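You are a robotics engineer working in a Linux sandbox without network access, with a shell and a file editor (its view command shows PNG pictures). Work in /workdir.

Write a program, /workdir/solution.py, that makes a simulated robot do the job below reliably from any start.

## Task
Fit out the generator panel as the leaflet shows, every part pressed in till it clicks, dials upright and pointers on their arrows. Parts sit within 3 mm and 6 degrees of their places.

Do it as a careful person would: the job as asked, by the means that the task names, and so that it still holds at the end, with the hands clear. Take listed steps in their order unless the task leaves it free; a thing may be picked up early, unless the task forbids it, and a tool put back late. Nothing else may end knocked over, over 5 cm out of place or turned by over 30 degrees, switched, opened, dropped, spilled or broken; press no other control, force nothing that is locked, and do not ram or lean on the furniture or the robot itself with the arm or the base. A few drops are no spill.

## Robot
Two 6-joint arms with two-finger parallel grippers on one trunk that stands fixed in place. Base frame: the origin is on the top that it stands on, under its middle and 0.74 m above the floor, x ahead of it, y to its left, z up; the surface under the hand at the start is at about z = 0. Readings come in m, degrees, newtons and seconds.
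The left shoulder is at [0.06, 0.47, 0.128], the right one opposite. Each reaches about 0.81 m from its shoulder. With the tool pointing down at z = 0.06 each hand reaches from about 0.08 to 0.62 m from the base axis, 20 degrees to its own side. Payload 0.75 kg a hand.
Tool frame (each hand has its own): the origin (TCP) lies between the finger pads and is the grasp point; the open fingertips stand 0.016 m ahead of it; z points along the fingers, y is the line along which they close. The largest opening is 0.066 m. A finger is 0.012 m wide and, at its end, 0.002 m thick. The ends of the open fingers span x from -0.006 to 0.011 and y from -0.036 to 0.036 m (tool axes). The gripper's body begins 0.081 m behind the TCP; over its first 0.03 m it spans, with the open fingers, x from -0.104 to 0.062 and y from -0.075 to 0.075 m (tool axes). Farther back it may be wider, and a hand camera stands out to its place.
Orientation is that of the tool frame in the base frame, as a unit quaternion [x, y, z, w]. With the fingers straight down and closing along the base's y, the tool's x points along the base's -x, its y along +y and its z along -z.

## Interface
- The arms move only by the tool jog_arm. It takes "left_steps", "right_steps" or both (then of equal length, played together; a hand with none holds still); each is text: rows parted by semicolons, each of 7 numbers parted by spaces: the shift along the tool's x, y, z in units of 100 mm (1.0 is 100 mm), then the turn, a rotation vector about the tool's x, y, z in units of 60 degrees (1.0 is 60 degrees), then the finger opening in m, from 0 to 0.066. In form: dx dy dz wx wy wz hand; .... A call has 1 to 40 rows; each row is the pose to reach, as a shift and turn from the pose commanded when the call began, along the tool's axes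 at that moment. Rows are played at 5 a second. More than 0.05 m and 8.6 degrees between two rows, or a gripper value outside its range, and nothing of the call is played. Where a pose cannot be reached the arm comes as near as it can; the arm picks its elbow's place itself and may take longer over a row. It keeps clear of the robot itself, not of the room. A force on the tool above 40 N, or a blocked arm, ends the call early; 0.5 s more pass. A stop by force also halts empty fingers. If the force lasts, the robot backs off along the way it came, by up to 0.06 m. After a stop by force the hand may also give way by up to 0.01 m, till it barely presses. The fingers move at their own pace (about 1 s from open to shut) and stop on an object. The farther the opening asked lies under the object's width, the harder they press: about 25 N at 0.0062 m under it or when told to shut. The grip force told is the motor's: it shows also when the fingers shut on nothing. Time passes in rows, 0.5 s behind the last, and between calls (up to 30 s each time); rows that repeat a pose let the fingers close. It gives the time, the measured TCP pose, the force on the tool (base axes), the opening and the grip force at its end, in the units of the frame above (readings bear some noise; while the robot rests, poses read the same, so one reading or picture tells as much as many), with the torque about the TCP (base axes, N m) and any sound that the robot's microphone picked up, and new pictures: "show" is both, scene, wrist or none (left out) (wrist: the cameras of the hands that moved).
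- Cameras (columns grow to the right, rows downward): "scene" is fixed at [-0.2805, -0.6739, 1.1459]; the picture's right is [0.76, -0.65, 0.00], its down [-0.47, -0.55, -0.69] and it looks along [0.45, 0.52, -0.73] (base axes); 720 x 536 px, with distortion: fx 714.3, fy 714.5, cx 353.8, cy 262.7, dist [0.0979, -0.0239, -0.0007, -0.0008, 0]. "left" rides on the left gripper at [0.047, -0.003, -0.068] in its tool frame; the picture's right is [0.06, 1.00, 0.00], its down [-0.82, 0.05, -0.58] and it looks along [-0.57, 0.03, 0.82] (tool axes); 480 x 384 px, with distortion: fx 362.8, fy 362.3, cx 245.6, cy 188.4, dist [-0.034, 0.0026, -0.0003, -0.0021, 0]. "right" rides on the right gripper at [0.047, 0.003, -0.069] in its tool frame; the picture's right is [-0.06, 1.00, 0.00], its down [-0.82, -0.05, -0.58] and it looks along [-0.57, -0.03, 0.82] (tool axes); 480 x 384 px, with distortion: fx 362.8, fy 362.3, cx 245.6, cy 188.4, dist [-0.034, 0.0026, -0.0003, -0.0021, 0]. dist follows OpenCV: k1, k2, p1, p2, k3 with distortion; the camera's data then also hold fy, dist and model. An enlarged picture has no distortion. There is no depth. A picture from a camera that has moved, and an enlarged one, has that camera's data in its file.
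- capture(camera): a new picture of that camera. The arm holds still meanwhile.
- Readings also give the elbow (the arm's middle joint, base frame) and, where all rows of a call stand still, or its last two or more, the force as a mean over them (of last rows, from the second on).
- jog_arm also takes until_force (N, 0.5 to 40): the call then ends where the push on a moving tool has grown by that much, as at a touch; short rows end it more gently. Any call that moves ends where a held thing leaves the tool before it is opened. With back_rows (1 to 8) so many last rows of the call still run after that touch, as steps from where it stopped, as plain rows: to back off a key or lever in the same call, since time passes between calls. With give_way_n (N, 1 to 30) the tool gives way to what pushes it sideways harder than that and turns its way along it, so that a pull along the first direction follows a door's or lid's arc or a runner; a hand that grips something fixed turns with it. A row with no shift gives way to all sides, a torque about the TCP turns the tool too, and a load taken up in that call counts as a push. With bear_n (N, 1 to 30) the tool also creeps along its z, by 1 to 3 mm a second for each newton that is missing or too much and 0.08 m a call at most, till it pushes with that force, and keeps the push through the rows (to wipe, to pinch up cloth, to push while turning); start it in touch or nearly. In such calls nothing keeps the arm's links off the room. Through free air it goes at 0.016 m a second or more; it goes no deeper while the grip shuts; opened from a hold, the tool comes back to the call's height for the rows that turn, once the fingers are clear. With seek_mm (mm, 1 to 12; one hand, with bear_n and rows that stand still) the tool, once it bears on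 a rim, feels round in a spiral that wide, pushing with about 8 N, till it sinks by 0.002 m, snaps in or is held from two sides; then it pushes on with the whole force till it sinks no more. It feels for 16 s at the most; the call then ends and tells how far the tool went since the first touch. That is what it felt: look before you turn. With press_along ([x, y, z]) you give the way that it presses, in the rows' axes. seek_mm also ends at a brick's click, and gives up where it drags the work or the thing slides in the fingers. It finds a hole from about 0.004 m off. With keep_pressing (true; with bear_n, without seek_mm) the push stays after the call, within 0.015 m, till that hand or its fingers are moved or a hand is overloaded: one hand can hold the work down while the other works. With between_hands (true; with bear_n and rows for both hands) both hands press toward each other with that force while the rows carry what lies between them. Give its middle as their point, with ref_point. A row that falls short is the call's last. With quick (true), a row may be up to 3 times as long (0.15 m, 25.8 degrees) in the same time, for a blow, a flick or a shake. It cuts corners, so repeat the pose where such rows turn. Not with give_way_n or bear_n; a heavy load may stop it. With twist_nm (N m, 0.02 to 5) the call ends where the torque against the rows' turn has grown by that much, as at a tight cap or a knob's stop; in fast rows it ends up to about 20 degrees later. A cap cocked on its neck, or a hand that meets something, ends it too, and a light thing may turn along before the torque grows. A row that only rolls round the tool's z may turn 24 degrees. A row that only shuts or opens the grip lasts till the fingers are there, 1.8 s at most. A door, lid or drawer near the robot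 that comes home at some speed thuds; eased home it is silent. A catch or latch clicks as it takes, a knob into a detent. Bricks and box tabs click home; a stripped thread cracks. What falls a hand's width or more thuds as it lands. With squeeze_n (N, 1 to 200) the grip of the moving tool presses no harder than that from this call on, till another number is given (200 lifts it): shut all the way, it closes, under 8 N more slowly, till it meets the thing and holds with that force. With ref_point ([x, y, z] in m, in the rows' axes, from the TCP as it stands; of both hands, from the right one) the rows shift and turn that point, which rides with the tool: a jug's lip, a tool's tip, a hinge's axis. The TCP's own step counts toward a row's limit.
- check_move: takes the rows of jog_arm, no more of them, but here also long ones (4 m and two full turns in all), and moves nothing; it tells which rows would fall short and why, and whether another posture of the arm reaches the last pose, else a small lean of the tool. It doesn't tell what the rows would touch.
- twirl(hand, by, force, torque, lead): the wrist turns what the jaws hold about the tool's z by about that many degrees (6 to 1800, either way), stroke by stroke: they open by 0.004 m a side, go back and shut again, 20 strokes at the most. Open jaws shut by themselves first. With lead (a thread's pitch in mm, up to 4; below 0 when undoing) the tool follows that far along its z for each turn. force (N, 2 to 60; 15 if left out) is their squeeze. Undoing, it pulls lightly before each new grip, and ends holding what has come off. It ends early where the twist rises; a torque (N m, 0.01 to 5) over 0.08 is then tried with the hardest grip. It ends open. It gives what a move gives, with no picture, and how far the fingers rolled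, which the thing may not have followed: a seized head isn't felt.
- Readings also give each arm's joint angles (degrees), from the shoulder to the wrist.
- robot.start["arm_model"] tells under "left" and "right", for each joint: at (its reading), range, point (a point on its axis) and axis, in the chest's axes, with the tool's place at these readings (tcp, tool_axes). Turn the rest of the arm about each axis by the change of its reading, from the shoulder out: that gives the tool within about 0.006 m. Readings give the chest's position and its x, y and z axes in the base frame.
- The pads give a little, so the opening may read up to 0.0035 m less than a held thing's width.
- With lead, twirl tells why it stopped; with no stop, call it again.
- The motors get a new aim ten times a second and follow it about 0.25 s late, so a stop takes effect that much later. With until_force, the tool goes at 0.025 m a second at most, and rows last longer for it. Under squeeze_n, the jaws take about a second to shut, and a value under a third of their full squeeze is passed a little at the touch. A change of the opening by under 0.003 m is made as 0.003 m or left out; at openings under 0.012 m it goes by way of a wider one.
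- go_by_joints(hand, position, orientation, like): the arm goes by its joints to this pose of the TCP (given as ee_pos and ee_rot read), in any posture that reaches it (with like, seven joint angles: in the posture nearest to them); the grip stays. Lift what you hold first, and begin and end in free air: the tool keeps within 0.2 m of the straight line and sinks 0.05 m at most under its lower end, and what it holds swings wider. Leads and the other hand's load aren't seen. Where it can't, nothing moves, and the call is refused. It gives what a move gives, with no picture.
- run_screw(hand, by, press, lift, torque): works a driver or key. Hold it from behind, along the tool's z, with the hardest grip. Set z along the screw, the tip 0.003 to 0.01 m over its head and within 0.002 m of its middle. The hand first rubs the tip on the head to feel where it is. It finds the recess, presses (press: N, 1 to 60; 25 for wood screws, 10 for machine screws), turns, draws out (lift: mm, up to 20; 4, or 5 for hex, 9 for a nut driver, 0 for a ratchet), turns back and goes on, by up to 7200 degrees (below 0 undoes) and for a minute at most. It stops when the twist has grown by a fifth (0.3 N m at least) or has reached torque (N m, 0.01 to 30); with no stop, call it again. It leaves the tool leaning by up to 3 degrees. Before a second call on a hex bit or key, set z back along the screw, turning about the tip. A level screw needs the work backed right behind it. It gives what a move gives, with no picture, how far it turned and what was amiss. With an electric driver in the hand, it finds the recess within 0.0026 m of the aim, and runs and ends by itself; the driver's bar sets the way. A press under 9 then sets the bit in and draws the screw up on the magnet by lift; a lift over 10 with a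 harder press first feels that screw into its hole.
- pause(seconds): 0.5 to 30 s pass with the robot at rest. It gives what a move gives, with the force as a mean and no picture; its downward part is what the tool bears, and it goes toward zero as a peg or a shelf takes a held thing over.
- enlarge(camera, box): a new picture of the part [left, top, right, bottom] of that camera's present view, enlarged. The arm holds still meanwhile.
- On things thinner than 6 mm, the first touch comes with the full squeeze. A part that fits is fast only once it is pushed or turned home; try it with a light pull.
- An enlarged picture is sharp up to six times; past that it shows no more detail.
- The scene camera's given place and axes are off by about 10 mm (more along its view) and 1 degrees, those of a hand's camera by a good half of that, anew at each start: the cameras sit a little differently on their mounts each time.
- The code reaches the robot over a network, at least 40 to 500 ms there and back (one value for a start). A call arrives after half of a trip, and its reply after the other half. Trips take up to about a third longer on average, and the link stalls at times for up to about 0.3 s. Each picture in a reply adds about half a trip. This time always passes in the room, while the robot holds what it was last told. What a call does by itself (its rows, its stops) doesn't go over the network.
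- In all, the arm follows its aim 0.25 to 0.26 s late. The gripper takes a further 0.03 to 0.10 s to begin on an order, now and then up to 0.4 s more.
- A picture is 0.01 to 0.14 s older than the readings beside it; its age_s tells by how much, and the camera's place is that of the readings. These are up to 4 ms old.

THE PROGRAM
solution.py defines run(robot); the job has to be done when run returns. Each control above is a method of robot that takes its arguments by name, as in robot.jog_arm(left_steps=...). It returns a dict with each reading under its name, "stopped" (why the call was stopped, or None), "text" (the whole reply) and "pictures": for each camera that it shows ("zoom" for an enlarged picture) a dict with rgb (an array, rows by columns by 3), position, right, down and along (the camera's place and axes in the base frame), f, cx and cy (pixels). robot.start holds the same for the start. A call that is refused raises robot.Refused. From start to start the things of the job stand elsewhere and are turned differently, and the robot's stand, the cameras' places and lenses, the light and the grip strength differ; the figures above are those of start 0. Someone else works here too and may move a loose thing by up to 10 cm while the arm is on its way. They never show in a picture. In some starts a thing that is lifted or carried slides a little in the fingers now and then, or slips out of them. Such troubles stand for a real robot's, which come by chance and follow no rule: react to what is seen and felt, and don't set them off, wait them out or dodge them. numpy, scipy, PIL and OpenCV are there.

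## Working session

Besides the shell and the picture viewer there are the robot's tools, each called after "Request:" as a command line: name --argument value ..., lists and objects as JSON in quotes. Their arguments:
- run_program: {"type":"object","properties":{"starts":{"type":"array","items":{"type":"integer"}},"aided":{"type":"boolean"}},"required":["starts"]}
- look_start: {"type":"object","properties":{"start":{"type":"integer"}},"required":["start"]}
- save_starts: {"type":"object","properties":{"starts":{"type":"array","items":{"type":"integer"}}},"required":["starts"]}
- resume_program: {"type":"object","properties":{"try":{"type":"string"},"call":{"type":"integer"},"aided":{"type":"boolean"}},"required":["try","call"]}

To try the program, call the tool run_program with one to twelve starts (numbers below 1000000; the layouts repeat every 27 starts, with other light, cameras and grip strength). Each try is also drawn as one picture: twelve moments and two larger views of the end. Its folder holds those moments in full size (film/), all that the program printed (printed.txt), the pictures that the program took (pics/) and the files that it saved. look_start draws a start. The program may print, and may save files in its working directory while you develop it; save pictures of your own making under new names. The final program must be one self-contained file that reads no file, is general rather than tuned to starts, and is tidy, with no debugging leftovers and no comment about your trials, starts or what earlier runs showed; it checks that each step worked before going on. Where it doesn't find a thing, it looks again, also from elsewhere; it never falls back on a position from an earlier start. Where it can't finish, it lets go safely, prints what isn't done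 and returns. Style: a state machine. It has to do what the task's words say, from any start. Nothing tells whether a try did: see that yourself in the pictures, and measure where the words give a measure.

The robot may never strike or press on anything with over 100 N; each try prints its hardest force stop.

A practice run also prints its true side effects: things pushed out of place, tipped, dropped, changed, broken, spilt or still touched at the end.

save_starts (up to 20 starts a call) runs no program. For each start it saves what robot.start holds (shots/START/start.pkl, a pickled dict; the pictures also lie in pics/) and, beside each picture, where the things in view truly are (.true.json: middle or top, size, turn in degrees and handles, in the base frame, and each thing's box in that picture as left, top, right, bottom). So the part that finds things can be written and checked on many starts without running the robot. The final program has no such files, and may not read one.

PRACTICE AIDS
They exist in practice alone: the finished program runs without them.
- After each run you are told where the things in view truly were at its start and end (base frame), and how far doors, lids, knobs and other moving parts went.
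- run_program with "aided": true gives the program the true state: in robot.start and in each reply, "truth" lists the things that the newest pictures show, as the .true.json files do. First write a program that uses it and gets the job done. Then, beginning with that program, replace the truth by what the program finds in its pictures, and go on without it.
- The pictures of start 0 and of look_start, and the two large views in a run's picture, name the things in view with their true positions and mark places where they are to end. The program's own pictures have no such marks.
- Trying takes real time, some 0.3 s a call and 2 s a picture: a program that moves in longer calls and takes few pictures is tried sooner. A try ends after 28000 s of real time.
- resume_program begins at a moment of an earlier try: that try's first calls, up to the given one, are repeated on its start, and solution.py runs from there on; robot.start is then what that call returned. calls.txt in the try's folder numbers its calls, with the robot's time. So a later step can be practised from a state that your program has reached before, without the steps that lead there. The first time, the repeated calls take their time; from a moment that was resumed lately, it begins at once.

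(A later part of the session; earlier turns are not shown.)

```bash
cd /workdir; cat dev/kk.py dev/kept.py dev/harness.py | head -220; ls runs/034_start11 | head -20
```

```text
# kk.py run:n,n,.. run:n.. -> zoomed crops round the fingertips (prefix f for the full view)
from kept import *
ims=[];lab=[]; full=sys.argv[1]=='f'; args=sys.argv[1+full:]
for a in args:
    r,ns=a.split(':'); R=Run(glob.glob('/workdir/runs/%s_start%s'%tuple(r.split('_')))[0])
    for n in map(int,ns.split(',')):
        n=min(R.V,key=lambda k:abs(k-n)); im=R.draw(n,1 if full else 2); ims.append(im if full else im[150:510,320:680]); lab.append('%s:%d'%(r,n))
cv2.imwrite('/workdir/v/m.jpg',mont(ims,3 if full else 4,480 if full else 360,384 if full else 360,lab),[cv2.IMWRITE_JPEG_QUALITY,88])
# kept.py run n1 n2 ... -> v/m.jpg : views with the fitted models
import sys; sys.path[:0]=['/workdir/dev']
from sol import *; from sol import _states,_load; from io_ import *; from draw import *; from mont import mont
from builtins import print
np.set_printoptions(suppress=True,precision=2,linewidth=200)
KINDS={k.name:k for k,_ in KIT}
def kept(run):
    f=open(run+'/keep.pkl','rb'); L=[]
    try:
        while 1: L.append(pickle.load(f))
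    except EOFError: pass
    return L
class Run:
    def __init__(s,run):
        s.run=run; s.K=kept(run); V=[e for e in s.K if e[1]=='view']; P=sorted(glob.glob(run+'/pics/*_zoom.png'),key=lambda p:int(p.split('/')[-1].split('_')[0]))[-len(V):]
        s.V={e[0]:(p,e[2],*e[3]) for e,p in zip(V,P)}; s.S=list(_states(run))
    def view(s,n):
        p,side,pose,tool,opening,table=s.V[n]; v=View(pic(p),pose)
        for h in Fingers(opening).hulls: v.cover(carry(tool,h),3)
        v.table,v.tool,v.side=table,tool,side; return v
    def job(s,n): return _load([e for e in s.S if e[0]<=n][-1][2])
    def draw(s,n,k=1.5,marks=True):
        v=s.view(n); im=img(v,k)
        for e in s.K:
            if e[0]==n and e[1]!='view' and marks: dots(im,v,s.job(n).bench.panel if e[2]=='panel' else KINDS[e[2]].solid,e[3],k,(0,255,255) if e[2]=='panel' else (0,0,255))
        return im
if __name__=='__main__':
    R=Run(sys.argv[1]); ns=list(map(int,sys.argv[2:])); c=2 if len(ns)<5 else 3; w=720 if c==2 else 480
    cv2.imwrite('/workdir/v/m.jpg',mont([R.draw(n,w/480) for n in ns],c,w,int(w*.8),ns),[cv2.IMWRITE_JPEG_QUALITY,90])


# ---- development harness (never part of the final file)
import pickle as _pk, time as _tm, traceback as _tb, builtins as _bi, io as _io, zlib as _zl, os as _os, resource as _rs
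_T0 = _tm.time(); _LOG = None; _REC = None; _OPT = {}
cv2.setNumThreads(1)
def log(*a):
    if _LOG: _bi.print('[%d %.0fs]' % (_REC.n, _REC.t), *a, file=_LOG, flush=True)
def print(*a):
    log('PRINT', *a)
    if not _LOG or not str(a[0]).startswith('Trouble'): _bi.print(*a)
_SHARED = {('k', k.name): k for k, _ in KIT}; _SHARED.update({('s', k.name): k.solid for k, _ in KIT}); _SHARED.update({'holder': HOLDER, 'shaft': SHAFT})
def _dump(obj):
    ids = {id(v): k for k, v in _SHARED.items()}
    class P(_pk.Pickler):
        def persistent_id(s, o):
            if id(o) in ids: return ids[id(o)]
            if o is _REC: return 'robot'
            if _REC and o is _REC.Refused: return 'refused'
            n = type(o).__name__
            if n in ('generator', 'chain'): return 'none'
            if n == 'View': return ('view', o.pose, o.focal, o.centre, np.packbits(o.clear > .5))
            if n in ('Leg', 'Landing'): return ('tuple', n, tuple(o))
            if n in ('Job', 'Bench', 'Arm', 'Panel', 'Clutter', 'Step', 'Sighting', 'type') and isinstance(o, type) and o.__name__ in globals() and o.__module__ == Job.__module__: return ('class', o.__name__)
    f = _io.BytesIO(); P(f, 4).dump(obj); return _zl.compress(f.getvalue(), 3)
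def _load(data):
    class U(_pk.Unpickler):
        def persistent_load(s, k):
            if k == 'robot': return _REC
            if k == 'refused': return _REC.Refused if _REC else Trouble
            if k == 'none': return None
            if k[0] == 'view':
                v = View(dict(rgb=np.zeros((384, 480, 3), 'u1'), f=k[2], cx=k[3][0], cy=k[3][1]), k[1]); v.clear = np.unpackbits(k[4]).reshape(384, 480).astype('f4'); return v
            if k[0] == 'tuple': return globals()[k[1]](*k[2])
            if k[0] == 'class': return globals()[k[1]]
            return _SHARED[k]
    return U(_io.BytesIO(_zl.decompress(data))).load()
class _Stop(BaseException): pass
def checkpoint(job, state):
    log('== ' + state.__name__, job.steps[0].kind.name if job.steps else '', 'cpu %.0f' % _tm.process_time())
    with open('states.pkl', 'ab') as f: _pk.dump((_REC.n, state.__name__, _dump(job)), f)
    if _OPT.get('hook'): exec(_OPT['hook'], globals(), dict(job=job, state=state))
    if job.prepared and len(job.steps) <= 18 - _OPT.get('steps', 99) or _REC.t > _OPT.get('until', 1e9): raise _Stop()
def keep(tag, view, body, pose):
    with open('keep.pkl', 'ab') as f: _pk.dump((_REC.n, tag, getattr(body, 'name', 'panel'), pose), f)
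_look = Arm.look
def _looked(arm):
    v = _look(arm)
    with open('keep.pkl', 'ab') as f: _pk.dump((_REC.n, 'view', arm.side, (v.pose, arm.tool, arm.opening, arm.table)), f)
    return v
Arm.look = _looked
class _Recorder:
    def __init__(s, robot):
        s.robot, s.start, s.Refused, s.n, s.t = robot, robot.start, robot.Refused, 0, 0
        s.f = open('rec.pkl', 'wb'); _pk.dump(robot.start, s.f)
    def __getattr__(s, name):
        def call(**k):
            r = getattr(s.robot, name)(**k); s.n += 1; s.t = r.get('time_s', s.t)
            lean = {a: b for a, b in r.items() if a != 'pictures'}
            lean['pictures'] = {c: {a: b for a, b in p.items() if a != 'rgb'} for c, p in r.get('pictures', {}).items()}
            _pk.dump((name, k, lean), s.f); s.f.flush()
            odd = [l for l in r['text'].split('\n') if l and not l.startswith(('time_s', 'left_', 'right_', 'chest', 'left joints', 'right joints', 'stops so far'))]
            if name != 'enlarge' and (odd or r.get('stopped')): log('   <', name, ' | '.join(odd)[:330])
            return r
        return call
def _states(run):
    f = open(run + '/states.pkl', 'rb')
    try:
        while 1: yield _pk.load(f)
    except EOFError: pass
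def run(robot):
    global _LOG, _REC
    np.set_printoptions(suppress=True, precision=2, linewidth=200)
    _LOG = open('log.txt', 'w'); _REC = _Recorder(robot)
    try:
        if _OPT.get('resume'):
            n, name, data = [e for e in _states('/workdir/' + _OPT['resume'][0]) if e[0] == _OPT['resume'][1]][0]
            _REC.n = n; job = _load(data); exec(_OPT.get('setup', ''), globals(), dict(job=job)); job.run(getattr(job, _OPT.get('state', name)))
        else:
            job = Job(_REC); exec(_OPT.get('setup', ''), globals(), dict(job=job)); job.run(job.prepare)
    except _Stop: pass
    except Exception as e:
        log(_tb.format_exc()); _bi.print('CRASH', repr(e)[:200])
    log('real %.0f s, cpu %.0f s, %d MB' % (_tm.time() - _T0, _tm.process_time(), _rs.getrusage(0).ru_maxrss / 1e3))
def _drops(job, leans, height, spare=.05):
    job.dropped = []
    def wrap(f):
        def g(job):
            kind = job.step.kind
            if kind.name in job.dropped: return f(job)
            job.dropped.append(kind.name); b = job.bench; room = b.room(); arm = job.arm
            spots = b.free_spots(room, kind); spots = spots[room.gap(spots) > spare]
            axes = tool_axes(HEADINGS[:, None], np.array([np.random.default_rng(int(b.panel.pose[0, 3] * 1e6) + len(job.dropped)).choice(leans)]) * DEG).reshape(-1, 3, 3)
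            tools = frame(spots[:, None] + (0, 0, height), axes).reshape(-1, 4, 4); j, m = arm.solve(tools); j = j[m > 3 * DEG]
            j = j[room.clearance(arm.side, j, .066, arm.load) > .015]
            if not len(j): return f(job)
            b.go(room, j[np.argmin(arm.effort(j))]); grip = arm.grip; arm.set_grip(.066); arm.set_grip(.066); arm.set_grip(grip)
            raise Trouble('TESTDROP')
        g.__name__ = f.__name__; return g
    Job.insert, Job.set_down = wrap(Job.insert), wrap(Job.set_down)
calls.txt
film
film.png
keep.pkl
log.txt
pics
printed.txt
rec.pkl
solution.py
states.pkl
```

```bash
cd /workdir; awk -F'[[ ]' '$2>=110&&$2<262' runs/034_start11/log.txt | cut -c1-260
```

```text
[110 255s] hold 105 share 0.95 [ 0.12 -0.01 -0.05  0.02  0.12 -0.05] opening 47.0
[110 255s] == insert speed meter cpu 42
[114 263s] PRINT Trouble: TESTDROP
[114 263s] == recover speed meter cpu 42
[117 267s] == choose speed meter cpu 42
[117 267s] == search speed meter cpu 42
[119 271s] study left [('black knob', 0.59, 1.0), ('red lens', 0.47, 1.0), ('green lens', 0.46, 1.0), ('bulb', 0.4, -0.0), ('green button', 0.33, 0.1)]
[121 276s] study left [('red lens', 0.55, 1.0), ('buzzer', 0.54, 1.0), ('green lens', 0.48, 1.0)]
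[123 280s] study left [('red lens', 0.51, 1.0), ('yellow button', 0.41, 0.1), ('green button', 0.29, 0.1)]
[125 284s] study left [('black knob', 0.55, 1.0), ('buzzer', 0.55, 1.0), ('green lens', 0.53, 1.0), ('bulb', 0.35, 0.0)]
[127 290s] study left [('green lens', 0.52, 1.0), ('speed meter', 0.27, 0.1)]
[127 290s] == choose speed meter cpu 49
[127 290s] == examine speed meter cpu 49
[129 294s] study left [('red lens', 0.59, 1.0), ('green button', 0.48, 0.1), ('speed meter', 0.34, -1.0)]
[131 298s] study left [('speed meter', 0.21, -1.0)]
[134 304s] study left [('black knob', 0.64, 1.0), ('red lens', 0.57, 1.0), ('buzzer', 0.45, 1.0), ('speed meter', 0.35, -1.0)]
[134 304s] == pick speed meter cpu 52
[134 304s] leg speed meter [308. 389.  18.] -1.0 left lean -50 roll 0 w 48+16 gap 3.0 [0.26 0.39 0.  ] [0.5  0.86 0.07]
[137 313s] confirm share 0.68 paint 0.71 [ 0.05  0.44 -0.02  0.05  0.06  0.23]
[141 319s] at grasp [ 0.84 -0.78 -0.02 -0.37 -0.41  0.24]
[143 320s] grip share 0.33 [ 0.02 -0.09  0.33 -0.01 -0.05 -0.03] opening 47.0
[146 324s] == set_down speed meter cpu 53
[155 340s] at landing [-0.28  0.39  0.62 -0.18  0.01 -0.27] tilt 85.8
[158 344s] == examine speed meter cpu 53
[160 347s] study left [('green lens', 0.43, 1.0), ('green button', 0.4, 0.1), ('speed meter', 0.27, 0.1)]
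[160 347s] == pick speed meter cpu 55
[160 347s] leg speed meter [254. 379.  23.] 0.07 left lean 41 roll 0 w 48+16 gap 16.7 [0.23 0.39 0.  ] [0. 0. 1.]
[163 355s] confirm share 0.82 paint 0.34 [ 0.27  0.52 -1.   -0.07  0.02  0.03]
[168 362s] at grasp [ 1.45  0.71  1.01  0.1  -0.21  0.02]
[170 364s] grip share 0.89 [-0.   -0.08  0.4   0.36  0.17  0.17] opening 47.0
[173 368s] hold 83 share 0.88 [ 0.07 -0.01 -0.02  0.01  0.13 -0.  ] opening 47.0
[173 368s] == set_down speed meter cpu 55
[175 374s] hold 83 share 0.78 [-0.13  0.06  0.15 -0.14 -0.17  0.06] opening 47.0
[178 377s] hold 83 share 0.79 [-0.01 -0.    0.02 -0.01 -0.02 -0.  ] opening 47.0
[180 380s] at landing [-0.41 -0.73  1.09 -0.39 -0.36  0.16] tilt 0.5
[183 384s] == examine speed meter cpu 55
[185 388s] study left [('speed meter', 0.44, 1.0)]
[185 388s] == pick speed meter cpu 57
[185 388s] leg speed meter [229. 389.  20.] 1.0 left lean -5 roll 0 w 48+16 gap 15.0 None [0. 0. 1.]
[188 396s] confirm share 0.79 paint 0.84 [ 0.03 -0.11 -0.94 -0.01  0.    0.18]
[192 402s] at grasp [ 0.57 -0.45  0.06 -0.07 -0.24 -0.19]
[194 404s] grip share 0.87 [-0.68  0.2   0.65 -0.34  0.6  -0.07] opening 47.0
[197 407s] hold 129 share 0.89 [-0.02 -0.03 -0.    0.05 -0.05 -0.  ] opening 47.0
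[197 407s] == insert speed meter cpu 57
[199 412s] hold 129 share 0.70 [ 0.93 -0.    5.02 -0.01  1.13 -0.14] opening 47.0
[199 412s] face 0.63 turned 0.0
[199 412s] panel share 0.93 [ 1.   -0.07  0.52  0.14 -0.51 -0.  ]
[200 415s]    < jog_arm stopped in row 4 (left hand): the held thing left the tool; the commanded pose is now the measured one
[201 416s] PRINT Trouble: the left arm was halted: stopped in row 4 (left hand): the held thing left the tool; the commanded pose is now the measured one
[201 416s] == recover speed meter cpu 58
[203 419s] == verify speed meter cpu 58
[204 419s] verify False paint 0.30 share 0.18 [ -0.35   0.23  -0.79  -0.18  -0.29 -89.93]
[204 419s] study left [('orange lens', 0.49, 1.0)]
[204 419s] == push speed meter cpu 59
[212 433s] bear 12 [-0.08  0.22 -0.97] drift [-0.76  1.24  0.02  0.65  0.51  0.  ] [-7.7, 8.8, 18.4]
[213 436s] bear 18 [-0.08  0.22 -0.97] drift [-0.76  1.24 -0.08  0.65  0.51 -0.  ] [3.4, -4.2, 27.1]
[214 437s] pushed False [ -1.22   0.7  -27.83   0.38   0.27  -0.1 ]
[217 442s] == verify speed meter cpu 59
[218 442s] verify False paint 0.25 share 0.31 [ -0.66  -0.03  -0.29  -0.2    0.13 -90.35]
[218 442s] study left [('orange lens', 0.49, 1.0), ('oil gauge', 0.44, 1.0)]
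[218 442s] == push speed meter cpu 61
[226 458s] bear 16 [-0.11  0.2  -0.97] drift [-0.16  0.15  0.03  0.65  0.54  0.27] [12.1, -12.5, 32.1]
[227 462s]    < jog_arm stopped in row 15 (left hand): the force on the tool passed its limit at 40 N (the readings are from after the stop); the commanded pose is now the measured one
[227 462s] bear 22 [-0.11  0.2  -0.97] drift [ 0.02  0.4   1.03  0.09 -0.05  0.24] [-9.1, 12.8, -4.2]
[228 463s] pushed False [ -1.77   0.68 -28.38   0.49   0.5   -0.44]
[231 468s] == verify speed meter cpu 61
[232 468s] verify False paint 0.29 share 0.27 [  0.12   0.56  -0.06   0.06  -0.43 -89.68]
[232 468s] study left [('orange lens', 0.5, 1.0), ('oil gauge', 0.4, 1.0)]
[232 468s] == push speed meter cpu 63
[240 481s]    < jog_arm stopped in row 4 (left hand): the force on the tool passed its limit at 40 N (the readings are from after the stop); the commanded pose is now the measured one
[240 481s] bear 20 [-0.11  0.2  -0.97] drift [ 0.77 -0.61  0.95 -0.5  -0.07  0.16] [1.9, -3.3, 1.4]
[241 482s] pushed False [ -1.85   1.73 -28.29   1.08   0.5   -0.22]
[244 487s] == verify speed meter cpu 63
[245 487s] verify False paint 0.24 share 0.33 [-0.05 -0.05  0.14 -0.11 -0.25  0.09]
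[245 487s] study left [('orange lens', 0.48, 1.0), ('oil gauge', 0.39, 1.0)]
[245 487s] == push speed meter cpu 65
[253 500s]    < jog_arm stopped in row 3 (left hand): the force on the tool passed its limit at 40 N (the readings are from after the stop); the commanded pose is now the measured one
[253 500s] bear 24 [-0.11  0.2  -0.97] drift [ 0.67  0.19  0.84 -0.48 -0.07  0.06] [2.3, -2.6, 2.1]
[254 501s] pushed False [ -1.99   1.04 -28.95   1.05   0.66  -0.14]
[257 506s] == verify speed meter cpu 65
[258 506s] verify False paint 0.22 share 0.41 [-0.1  -0.22  0.56  0.64 -0.09  0.91]
[258 506s] study left [('orange lens', 0.48, 1.0), ('oil gauge', 0.41, 1.0)]
[258 506s] PRINT Trouble: the speed meter is not home in its socket
[258 506s] == recover speed meter cpu 67
[260 510s] == choose speed meter cpu 67
[260 510s] == search speed meter cpu 67
```

```bash
cd /workdir/dev; python3 kk.py f 034_11:199,204,218,232,258,262,276,478,482; awk -F'[[ ]' '$2>=258&&$2<590' ../runs/034_start11/log.txt | grep -v "study" | cut -c1-200 | head -70
```

```text
[258 506s] verify False paint 0.22 share 0.41 [-0.1  -0.22  0.56  0.64 -0.09  0.91]
[258 506s] PRINT Trouble: the speed meter is not home in its socket
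[258 506s] == recover speed meter cpu 67
[260 510s] == choose speed meter cpu 67
[260 510s] == search speed meter cpu 67
[267 528s] == choose speed meter cpu 72
[267 528s] == examine speed meter cpu 72
[276 551s] == choose speed meter cpu 76
[276 551s] == search speed meter cpu 76
[371 787s] PRINT Trouble: the speed meter was not found
[371 787s] == recover speed meter cpu 126
[373 790s] == choose speed meter cpu 126
[373 790s] == search speed meter cpu 126
[476 1042s] PRINT Trouble: the speed meter was not found
[476 1042s] == recover speed meter cpu 177
[478 1046s] == choose speed meter cpu 177
[478 1046s] == search speed meter cpu 177
[482 1054s] == choose speed meter cpu 181
[482 1054s] == examine speed meter cpu 181
[484 1058s] == pick speed meter cpu 184
[484 1058s] leg speed meter [405.   3.  72.] 1.0 left lean 10 roll 0 w 48+16 gap 24.0 None [0. 0. 1.]
[488 1073s] confirm share 0.53 paint 0.60 [ 0.15  1.44  0.18  0.    0.   -0.62]
[493 1081s] at grasp [-0.32 -0.29 -3.44  0.35  0.2  -0.02]
[495 1082s] grip share 0.43 [-0.02  0.33 -0.41  0.08 -0.24 -0.25] opening 47.2
[498 1086s] hold 69 share 0.83 [-0.02 -0.01 -0.01  0.02 -0.02 -0.02] opening 47.2
[498 1086s] == insert speed meter cpu 185
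[500 1088s] hold 69 share 0.74 [-0.14 -0.04  0.11  0.03 -0.14 -0.01] opening 47.2
[500 1088s] face 0.66 turned 2.5
[500 1088s] panel share 0.75 [ 0.05  0.93 -0.12  0.01 -0.04 -0.13]
[503 1092s] hold 69 share 0.79 [-0.    0.02  0.02 -0.02 -0.01  0.02] opening 47.2
[503 1092s] face 0.67 turned 2.5
[503 1092s] panel share 0.78 [ 0.1  -0.19 -0.28  0.02 -0.08 -0.05]
[507 1097s] at mouth [-0.68  0.16 -6.09]
[512 1102s] hold 69 share 0.71 [ 0.05 -0.03 -0.02  0.02  0.05  0.01] opening 47.2
[512 1102s] face 0.66 turned 2.5
[512 1102s] panel share 0.77 [-0.12  0.1   0.23  0.02 -0.01 -0.03]
[516 1107s] at mouth [ 0.24 -0.45 -4.62]
[521 1112s] hold 69 share 0.75 [ 0.03 -0.01  0.    0.02  0.05  0.06] opening 47.2
[521 1112s] face 0.66 turned 2.5
[521 1112s] panel share 0.74 [ 0.01  0.15 -0.15 -0.    0.01  0.01]
[524 1116s] at mouth [ 0.19  1.16 -1.66]
[525 1118s] dipped 2.9 [-2.92  2.83 -4.02  1.22  0.58 -0.2 ]
[526 1123s] sought 5.0
[527 1123s] hold 69 share 0.51 [-11.08  -0.49  -0.25  -0.33 -16.58   0.86] opening 47.0
[527 1123s] face 0.73 turned 1.5
[527 1123s] panel share 0.70 [ 0.08 -0.23  0.14  0.01 -0.25  0.14]
[527 1123s] entered 7.5 [ 9.52  0.09 20.49] tilt 16.7
[532 1129s] hold 69 share 0.54 [-0.07  0.01  0.01 -0.15 -0.09  0.11] opening 47.0
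[532 1129s] face 0.66 turned 1.5
[532 1129s] panel share 0.77 [ 0.22 -0.15 -0.18 -0.01 -0.14 -0.06]
[535 1133s] at mouth [ 0.11 -1.2   0.82]
[536 1135s] dipped 3.9 [ 0.7   0.53 -3.05  0.29  0.2   0.05]
[537 1140s] sought 4.4
[538 1140s] hold 69 share 0.57 [-0.23  0.02  0.19 -0.25 -0.01  0.23] opening 46.9
[538 1140s] face 0.65 turned 2.0
[538 1140s] panel share 0.78 [-0.13 -0.02 -0.18  0.   -0.07 -0.04]
[538 1140s] entered 4.9 [ 1.65  0.38 23.11] tilt 0.3
[538 1140s] == press speed meter cpu 187
[538 1140s] askew 0.0
[540 1144s] lowered 18.2
[540 1144s] PRINT Trouble: the speed meter sticks on its way into the socket
[540 1144s] == recover speed meter cpu 187
[542 1146s] == set_down speed meter cpu 187
[546 1159s] hold 69 share 0.46 [-7.43 -0.83  3.06 -0.58 -8.19  0.74] opening 47.0
[549 1163s] hold 69 share 0.47 [-0.05 -0.01 -0.16 -0.04 -0.2   0.13] opening 47.0
[551 1166s] at landing [-1.26 -1.65  0.96 -0.03  0.04  0.08] tilt 0.0
[554 1170s] == examine speed meter cpu 188
[556 1173s] == pick speed meter cpu 190
[556 1173s] leg speed meter [409. 243.  19.] 1.0 left lean 10 roll 0 w 48+16 gap 24.0 None [0. 0. 1.]
[558 1178s] confirm share 0.95 paint 0.84 [-0.02  0.69 -0.85  0.01 -0.02 -0.05]
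```

View /workdir/v/m.jpg

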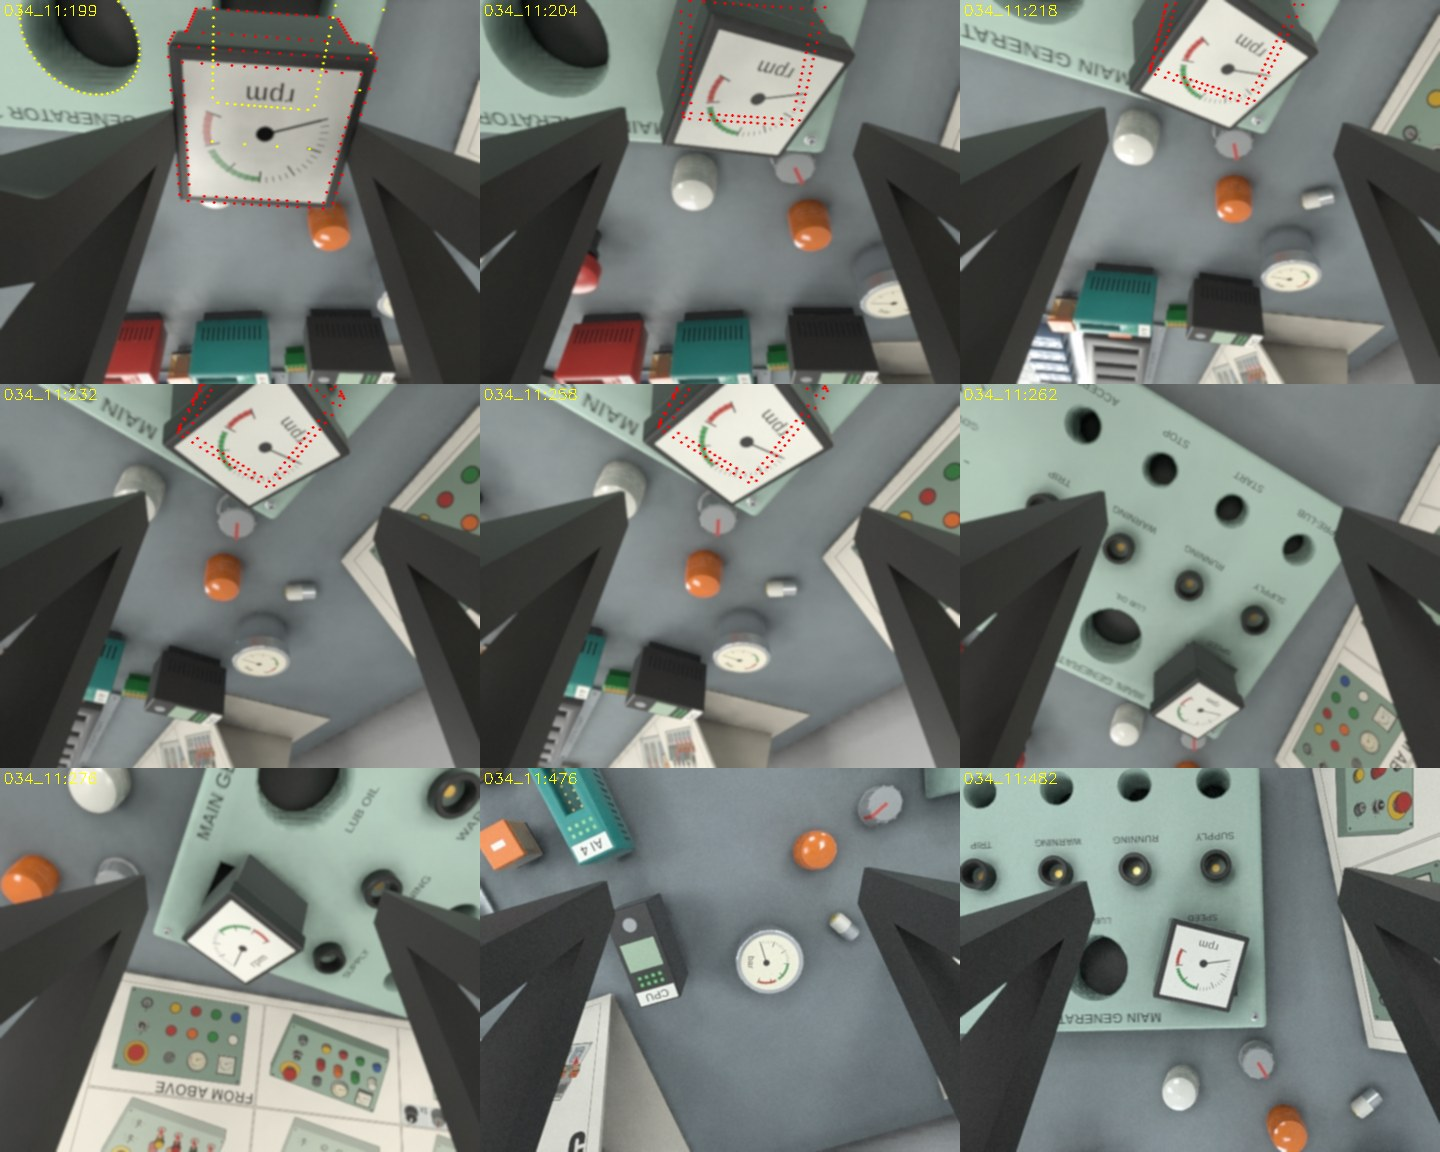

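```bash
cd /workdir; echo; awk -F'[[ ]' '$2>=570&&$2<600' runs/034_start3/log.txt | cut -c1-200 | head -30; echo; awk -F'[[ ]' '$2>=257&&$2<288' runs/034_start15/log.txt | cut -c1-420 | head -24;  awk -F'[[ ]' '$2>=440&&$2<456' runs/034_start15/log.txt | cut -c1-220 | head -24; grep -c mushroom runs/034_start0/log.txt; grep "study.*mushroom" runs/034_start0/log.txt | tail -12 | cut -c1-200
```

```text
[570 1170s] hold 53 share 0.87 [ 0.11  0.04 -0.04 -0.06  0.15 -0.01] opening 38.1
[570 1170s] == insert mushroom button cpu 140
[574 1178s] PRINT Trouble: TESTDROP
[574 1178s] == recover mushroom button cpu 141
[577 1182s] == choose mushroom button cpu 141
[577 1182s] == search mushroom button cpu 141
[579 1184s] study right [('white lens', 0.7, 1.0), ('blue button', 0.39, 0.1), ('bulb', 0.31, -0.0), ('mushroom button', 0.3, -1.0)]
[579 1184s] == choose mushroom button cpu 142
[579 1184s] == examine mushroom button cpu 142
[581 1188s] study right [('white lens', 0.62, 1.0)]
[584 1196s] study left [('mushroom button', 0.27, -1.0)]
[584 1196s] == pick mushroom button cpu 143
[584 1196s] PRINT Trouble: no way to bring the mushroom button to its place
[584 1196s] == recover mushroom button cpu 144
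[587 1202s] == choose mushroom button cpu 144
[587 1202s] == examine mushroom button cpu 144
[589 1204s] study left [('mushroom button', 0.27, -1.0)]
[589 1204s] == pick mushroom button cpu 145
[589 1204s] PRINT Trouble: no way to bring the mushroom button to its place
[589 1204s] == recover mushroom button cpu 145
[592 1209s] == choose mushroom button cpu 145
[592 1209s] == examine mushroom button cpu 145
[594 1211s] study left [('mushroom button', 0.27, -1.0)]
[594 1211s] == pick mushroom button cpu 146
[594 1211s] PRINT Trouble: no way to bring the mushroom button to its place
[594 1211s] == recover mushroom button cpu 147
[597 1216s] == choose mushroom button cpu 147
[597 1216s] == examine mushroom button cpu 147
[599 1218s] study left [('mushroom button', 0.28, -1.0)]
[599 1218s] == pick mushroom button cpu 147

[257 447s] hold 131 share 0.91 [-0.01  0.02 -0.03 -0.05 -0.08 -0.  ] opening 28.1
[257 447s] == insert buzzer cpu 60
[261 454s] PRINT Trouble: TESTDROP
[261 454s] == recover buzzer cpu 61
[264 457s] == choose buzzer cpu 61
[264 457s] == search buzzer cpu 61
[266 460s] study left [('green button', 0.58, 0.1), ('buzzer', 0.41, -1.0), ('bulb', 0.38, -0.0)]
[266 460s] == choose buzzer cpu 62
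[266 460s] == examine buzzer cpu 62
[268 463s] study left [('green button', 0.56, 0.1), ('buzzer', 0.4, -1.0), ('bulb', 0.34, -0.0)]
[268 463s] == pick buzzer cpu 63
[268 463s] leg buzzer [184. 272.  16.] -1.0 left lean -50 roll 0 w 30+16 gap 4.0 [0.41 0.39 0.  ] [0.86 0.5  0.09]
[271 473s] confirm share 0.80 paint 0.70 [-1.91  3.2  -1.64 -0.04  0.03  0.  ]
[273 476s]    < jog_arm left hand out of reach, approached as far as the arm can: row 4 (row 4: the arm would meet the robot's body; short by 0.004 m and 0.0 degrees)
[274 476s] PRINT Trouble: the left arm was halted: out of reach
[274 476s] == recover buzzer cpu 64
[277 480s] == choose buzzer cpu 64
[277 480s] == examine buzzer cpu 64
[280 486s] study left [('buzzer', 0.42, -1.0)]
[280 486s] == pick buzzer cpu 65
[280 486s] leg buzzer [184. 271.  16.] -1.0 left lean -50 roll 0 w 30+16 gap 5.0 [0.41 0.42 0.  ] [-0.86 -0.5   0.09]
[283 493s] confirm share 0.83 paint 0.68 [-2.4   3.36 -1.8  -0.02 -0.01  0.  ]
[285 496s]    < jog_arm left hand out of reach, approached as far as the arm can: row 4 (row 4: the arm would meet the robot's body; short by 0.004 m and 0.0 degrees)
[286 497s] PRINT Trouble: the left arm was halted: out of reach
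[440 750s] hold 55 share 0.91 [-0.02  0.05  0.03 -0.06 -0.01 -0.01] opening 38.1
[440 750s] == insert mushroom button cpu 90
[444 756s] PRINT Trouble: TESTDROP
[444 756s] == recover mushroom button cpu 90
[447 760s] == choose mushroom button cpu 90
[447 760s] == search mushroom button cpu 90
[449 762s] study right [('red button', 0.37, 0.1), ('mushroom button', 0.22, -1.0)]
[449 762s] == choose mushroom button cpu 91
[449 762s] == examine mushroom button cpu 91
[451 765s] study right [('bulb', 0.41, 0.0), ('mushroom button', 0.29, -1.0)]
[453 768s] study right [('bulb', 0.31, 0.0), ('mushroom button', 0.31, -1.0)]
[453 768s] == pick mushroom button cpu 93
[453 768s] PRINT Trouble: no way to bring the mushroom button to its place
[453 768s] == recover mushroom button cpu 94
[455 772s] == choose mushroom button cpu 94
[455 772s] == examine mushroom button cpu 94
42
[38 85s] study right [('mushroom button', 0.76, 1.0), ('white lens', 0.68, 1.0), ('red button', 0.37, 0.1), ('bulb', 0.34, 0.0)]
[69 166s] study right [('mushroom button', 0.74, 1.0), ('white lens', 0.71, 1.0), ('oil gauge', 0.52, 1.0), ('orange lens', 0.5, 1.0), ('red button', 0.31, 0.1)]
[378 759s] study right [('orange lens', 0.62, 1.0), ('mushroom button', 0.57, 1.0), ('red button', 0.36, 0.1)]
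[389 780s] study right [('white lens', 0.48, 1.0), ('bulb', 0.37, -0.0), ('mushroom button', 0.33, 1.0), ('grey knob', 0.29, 1.0)]
[391 784s] study right [('orange lens', 0.57, 1.0), ('mushroom button', 0.56, 1.0)]
[522 1087s] study right [('blue button', 0.32, 0.1), ('mushroom button', 0.21, 0.3)]
[528 1098s] study right [('mushroom button', 0.25, 0.3)]
[580 1215s] study right [('white lens', 0.65, 1.0), ('bulb', 0.35, -0.0), ('mushroom button', 0.2, 1.0)]
```

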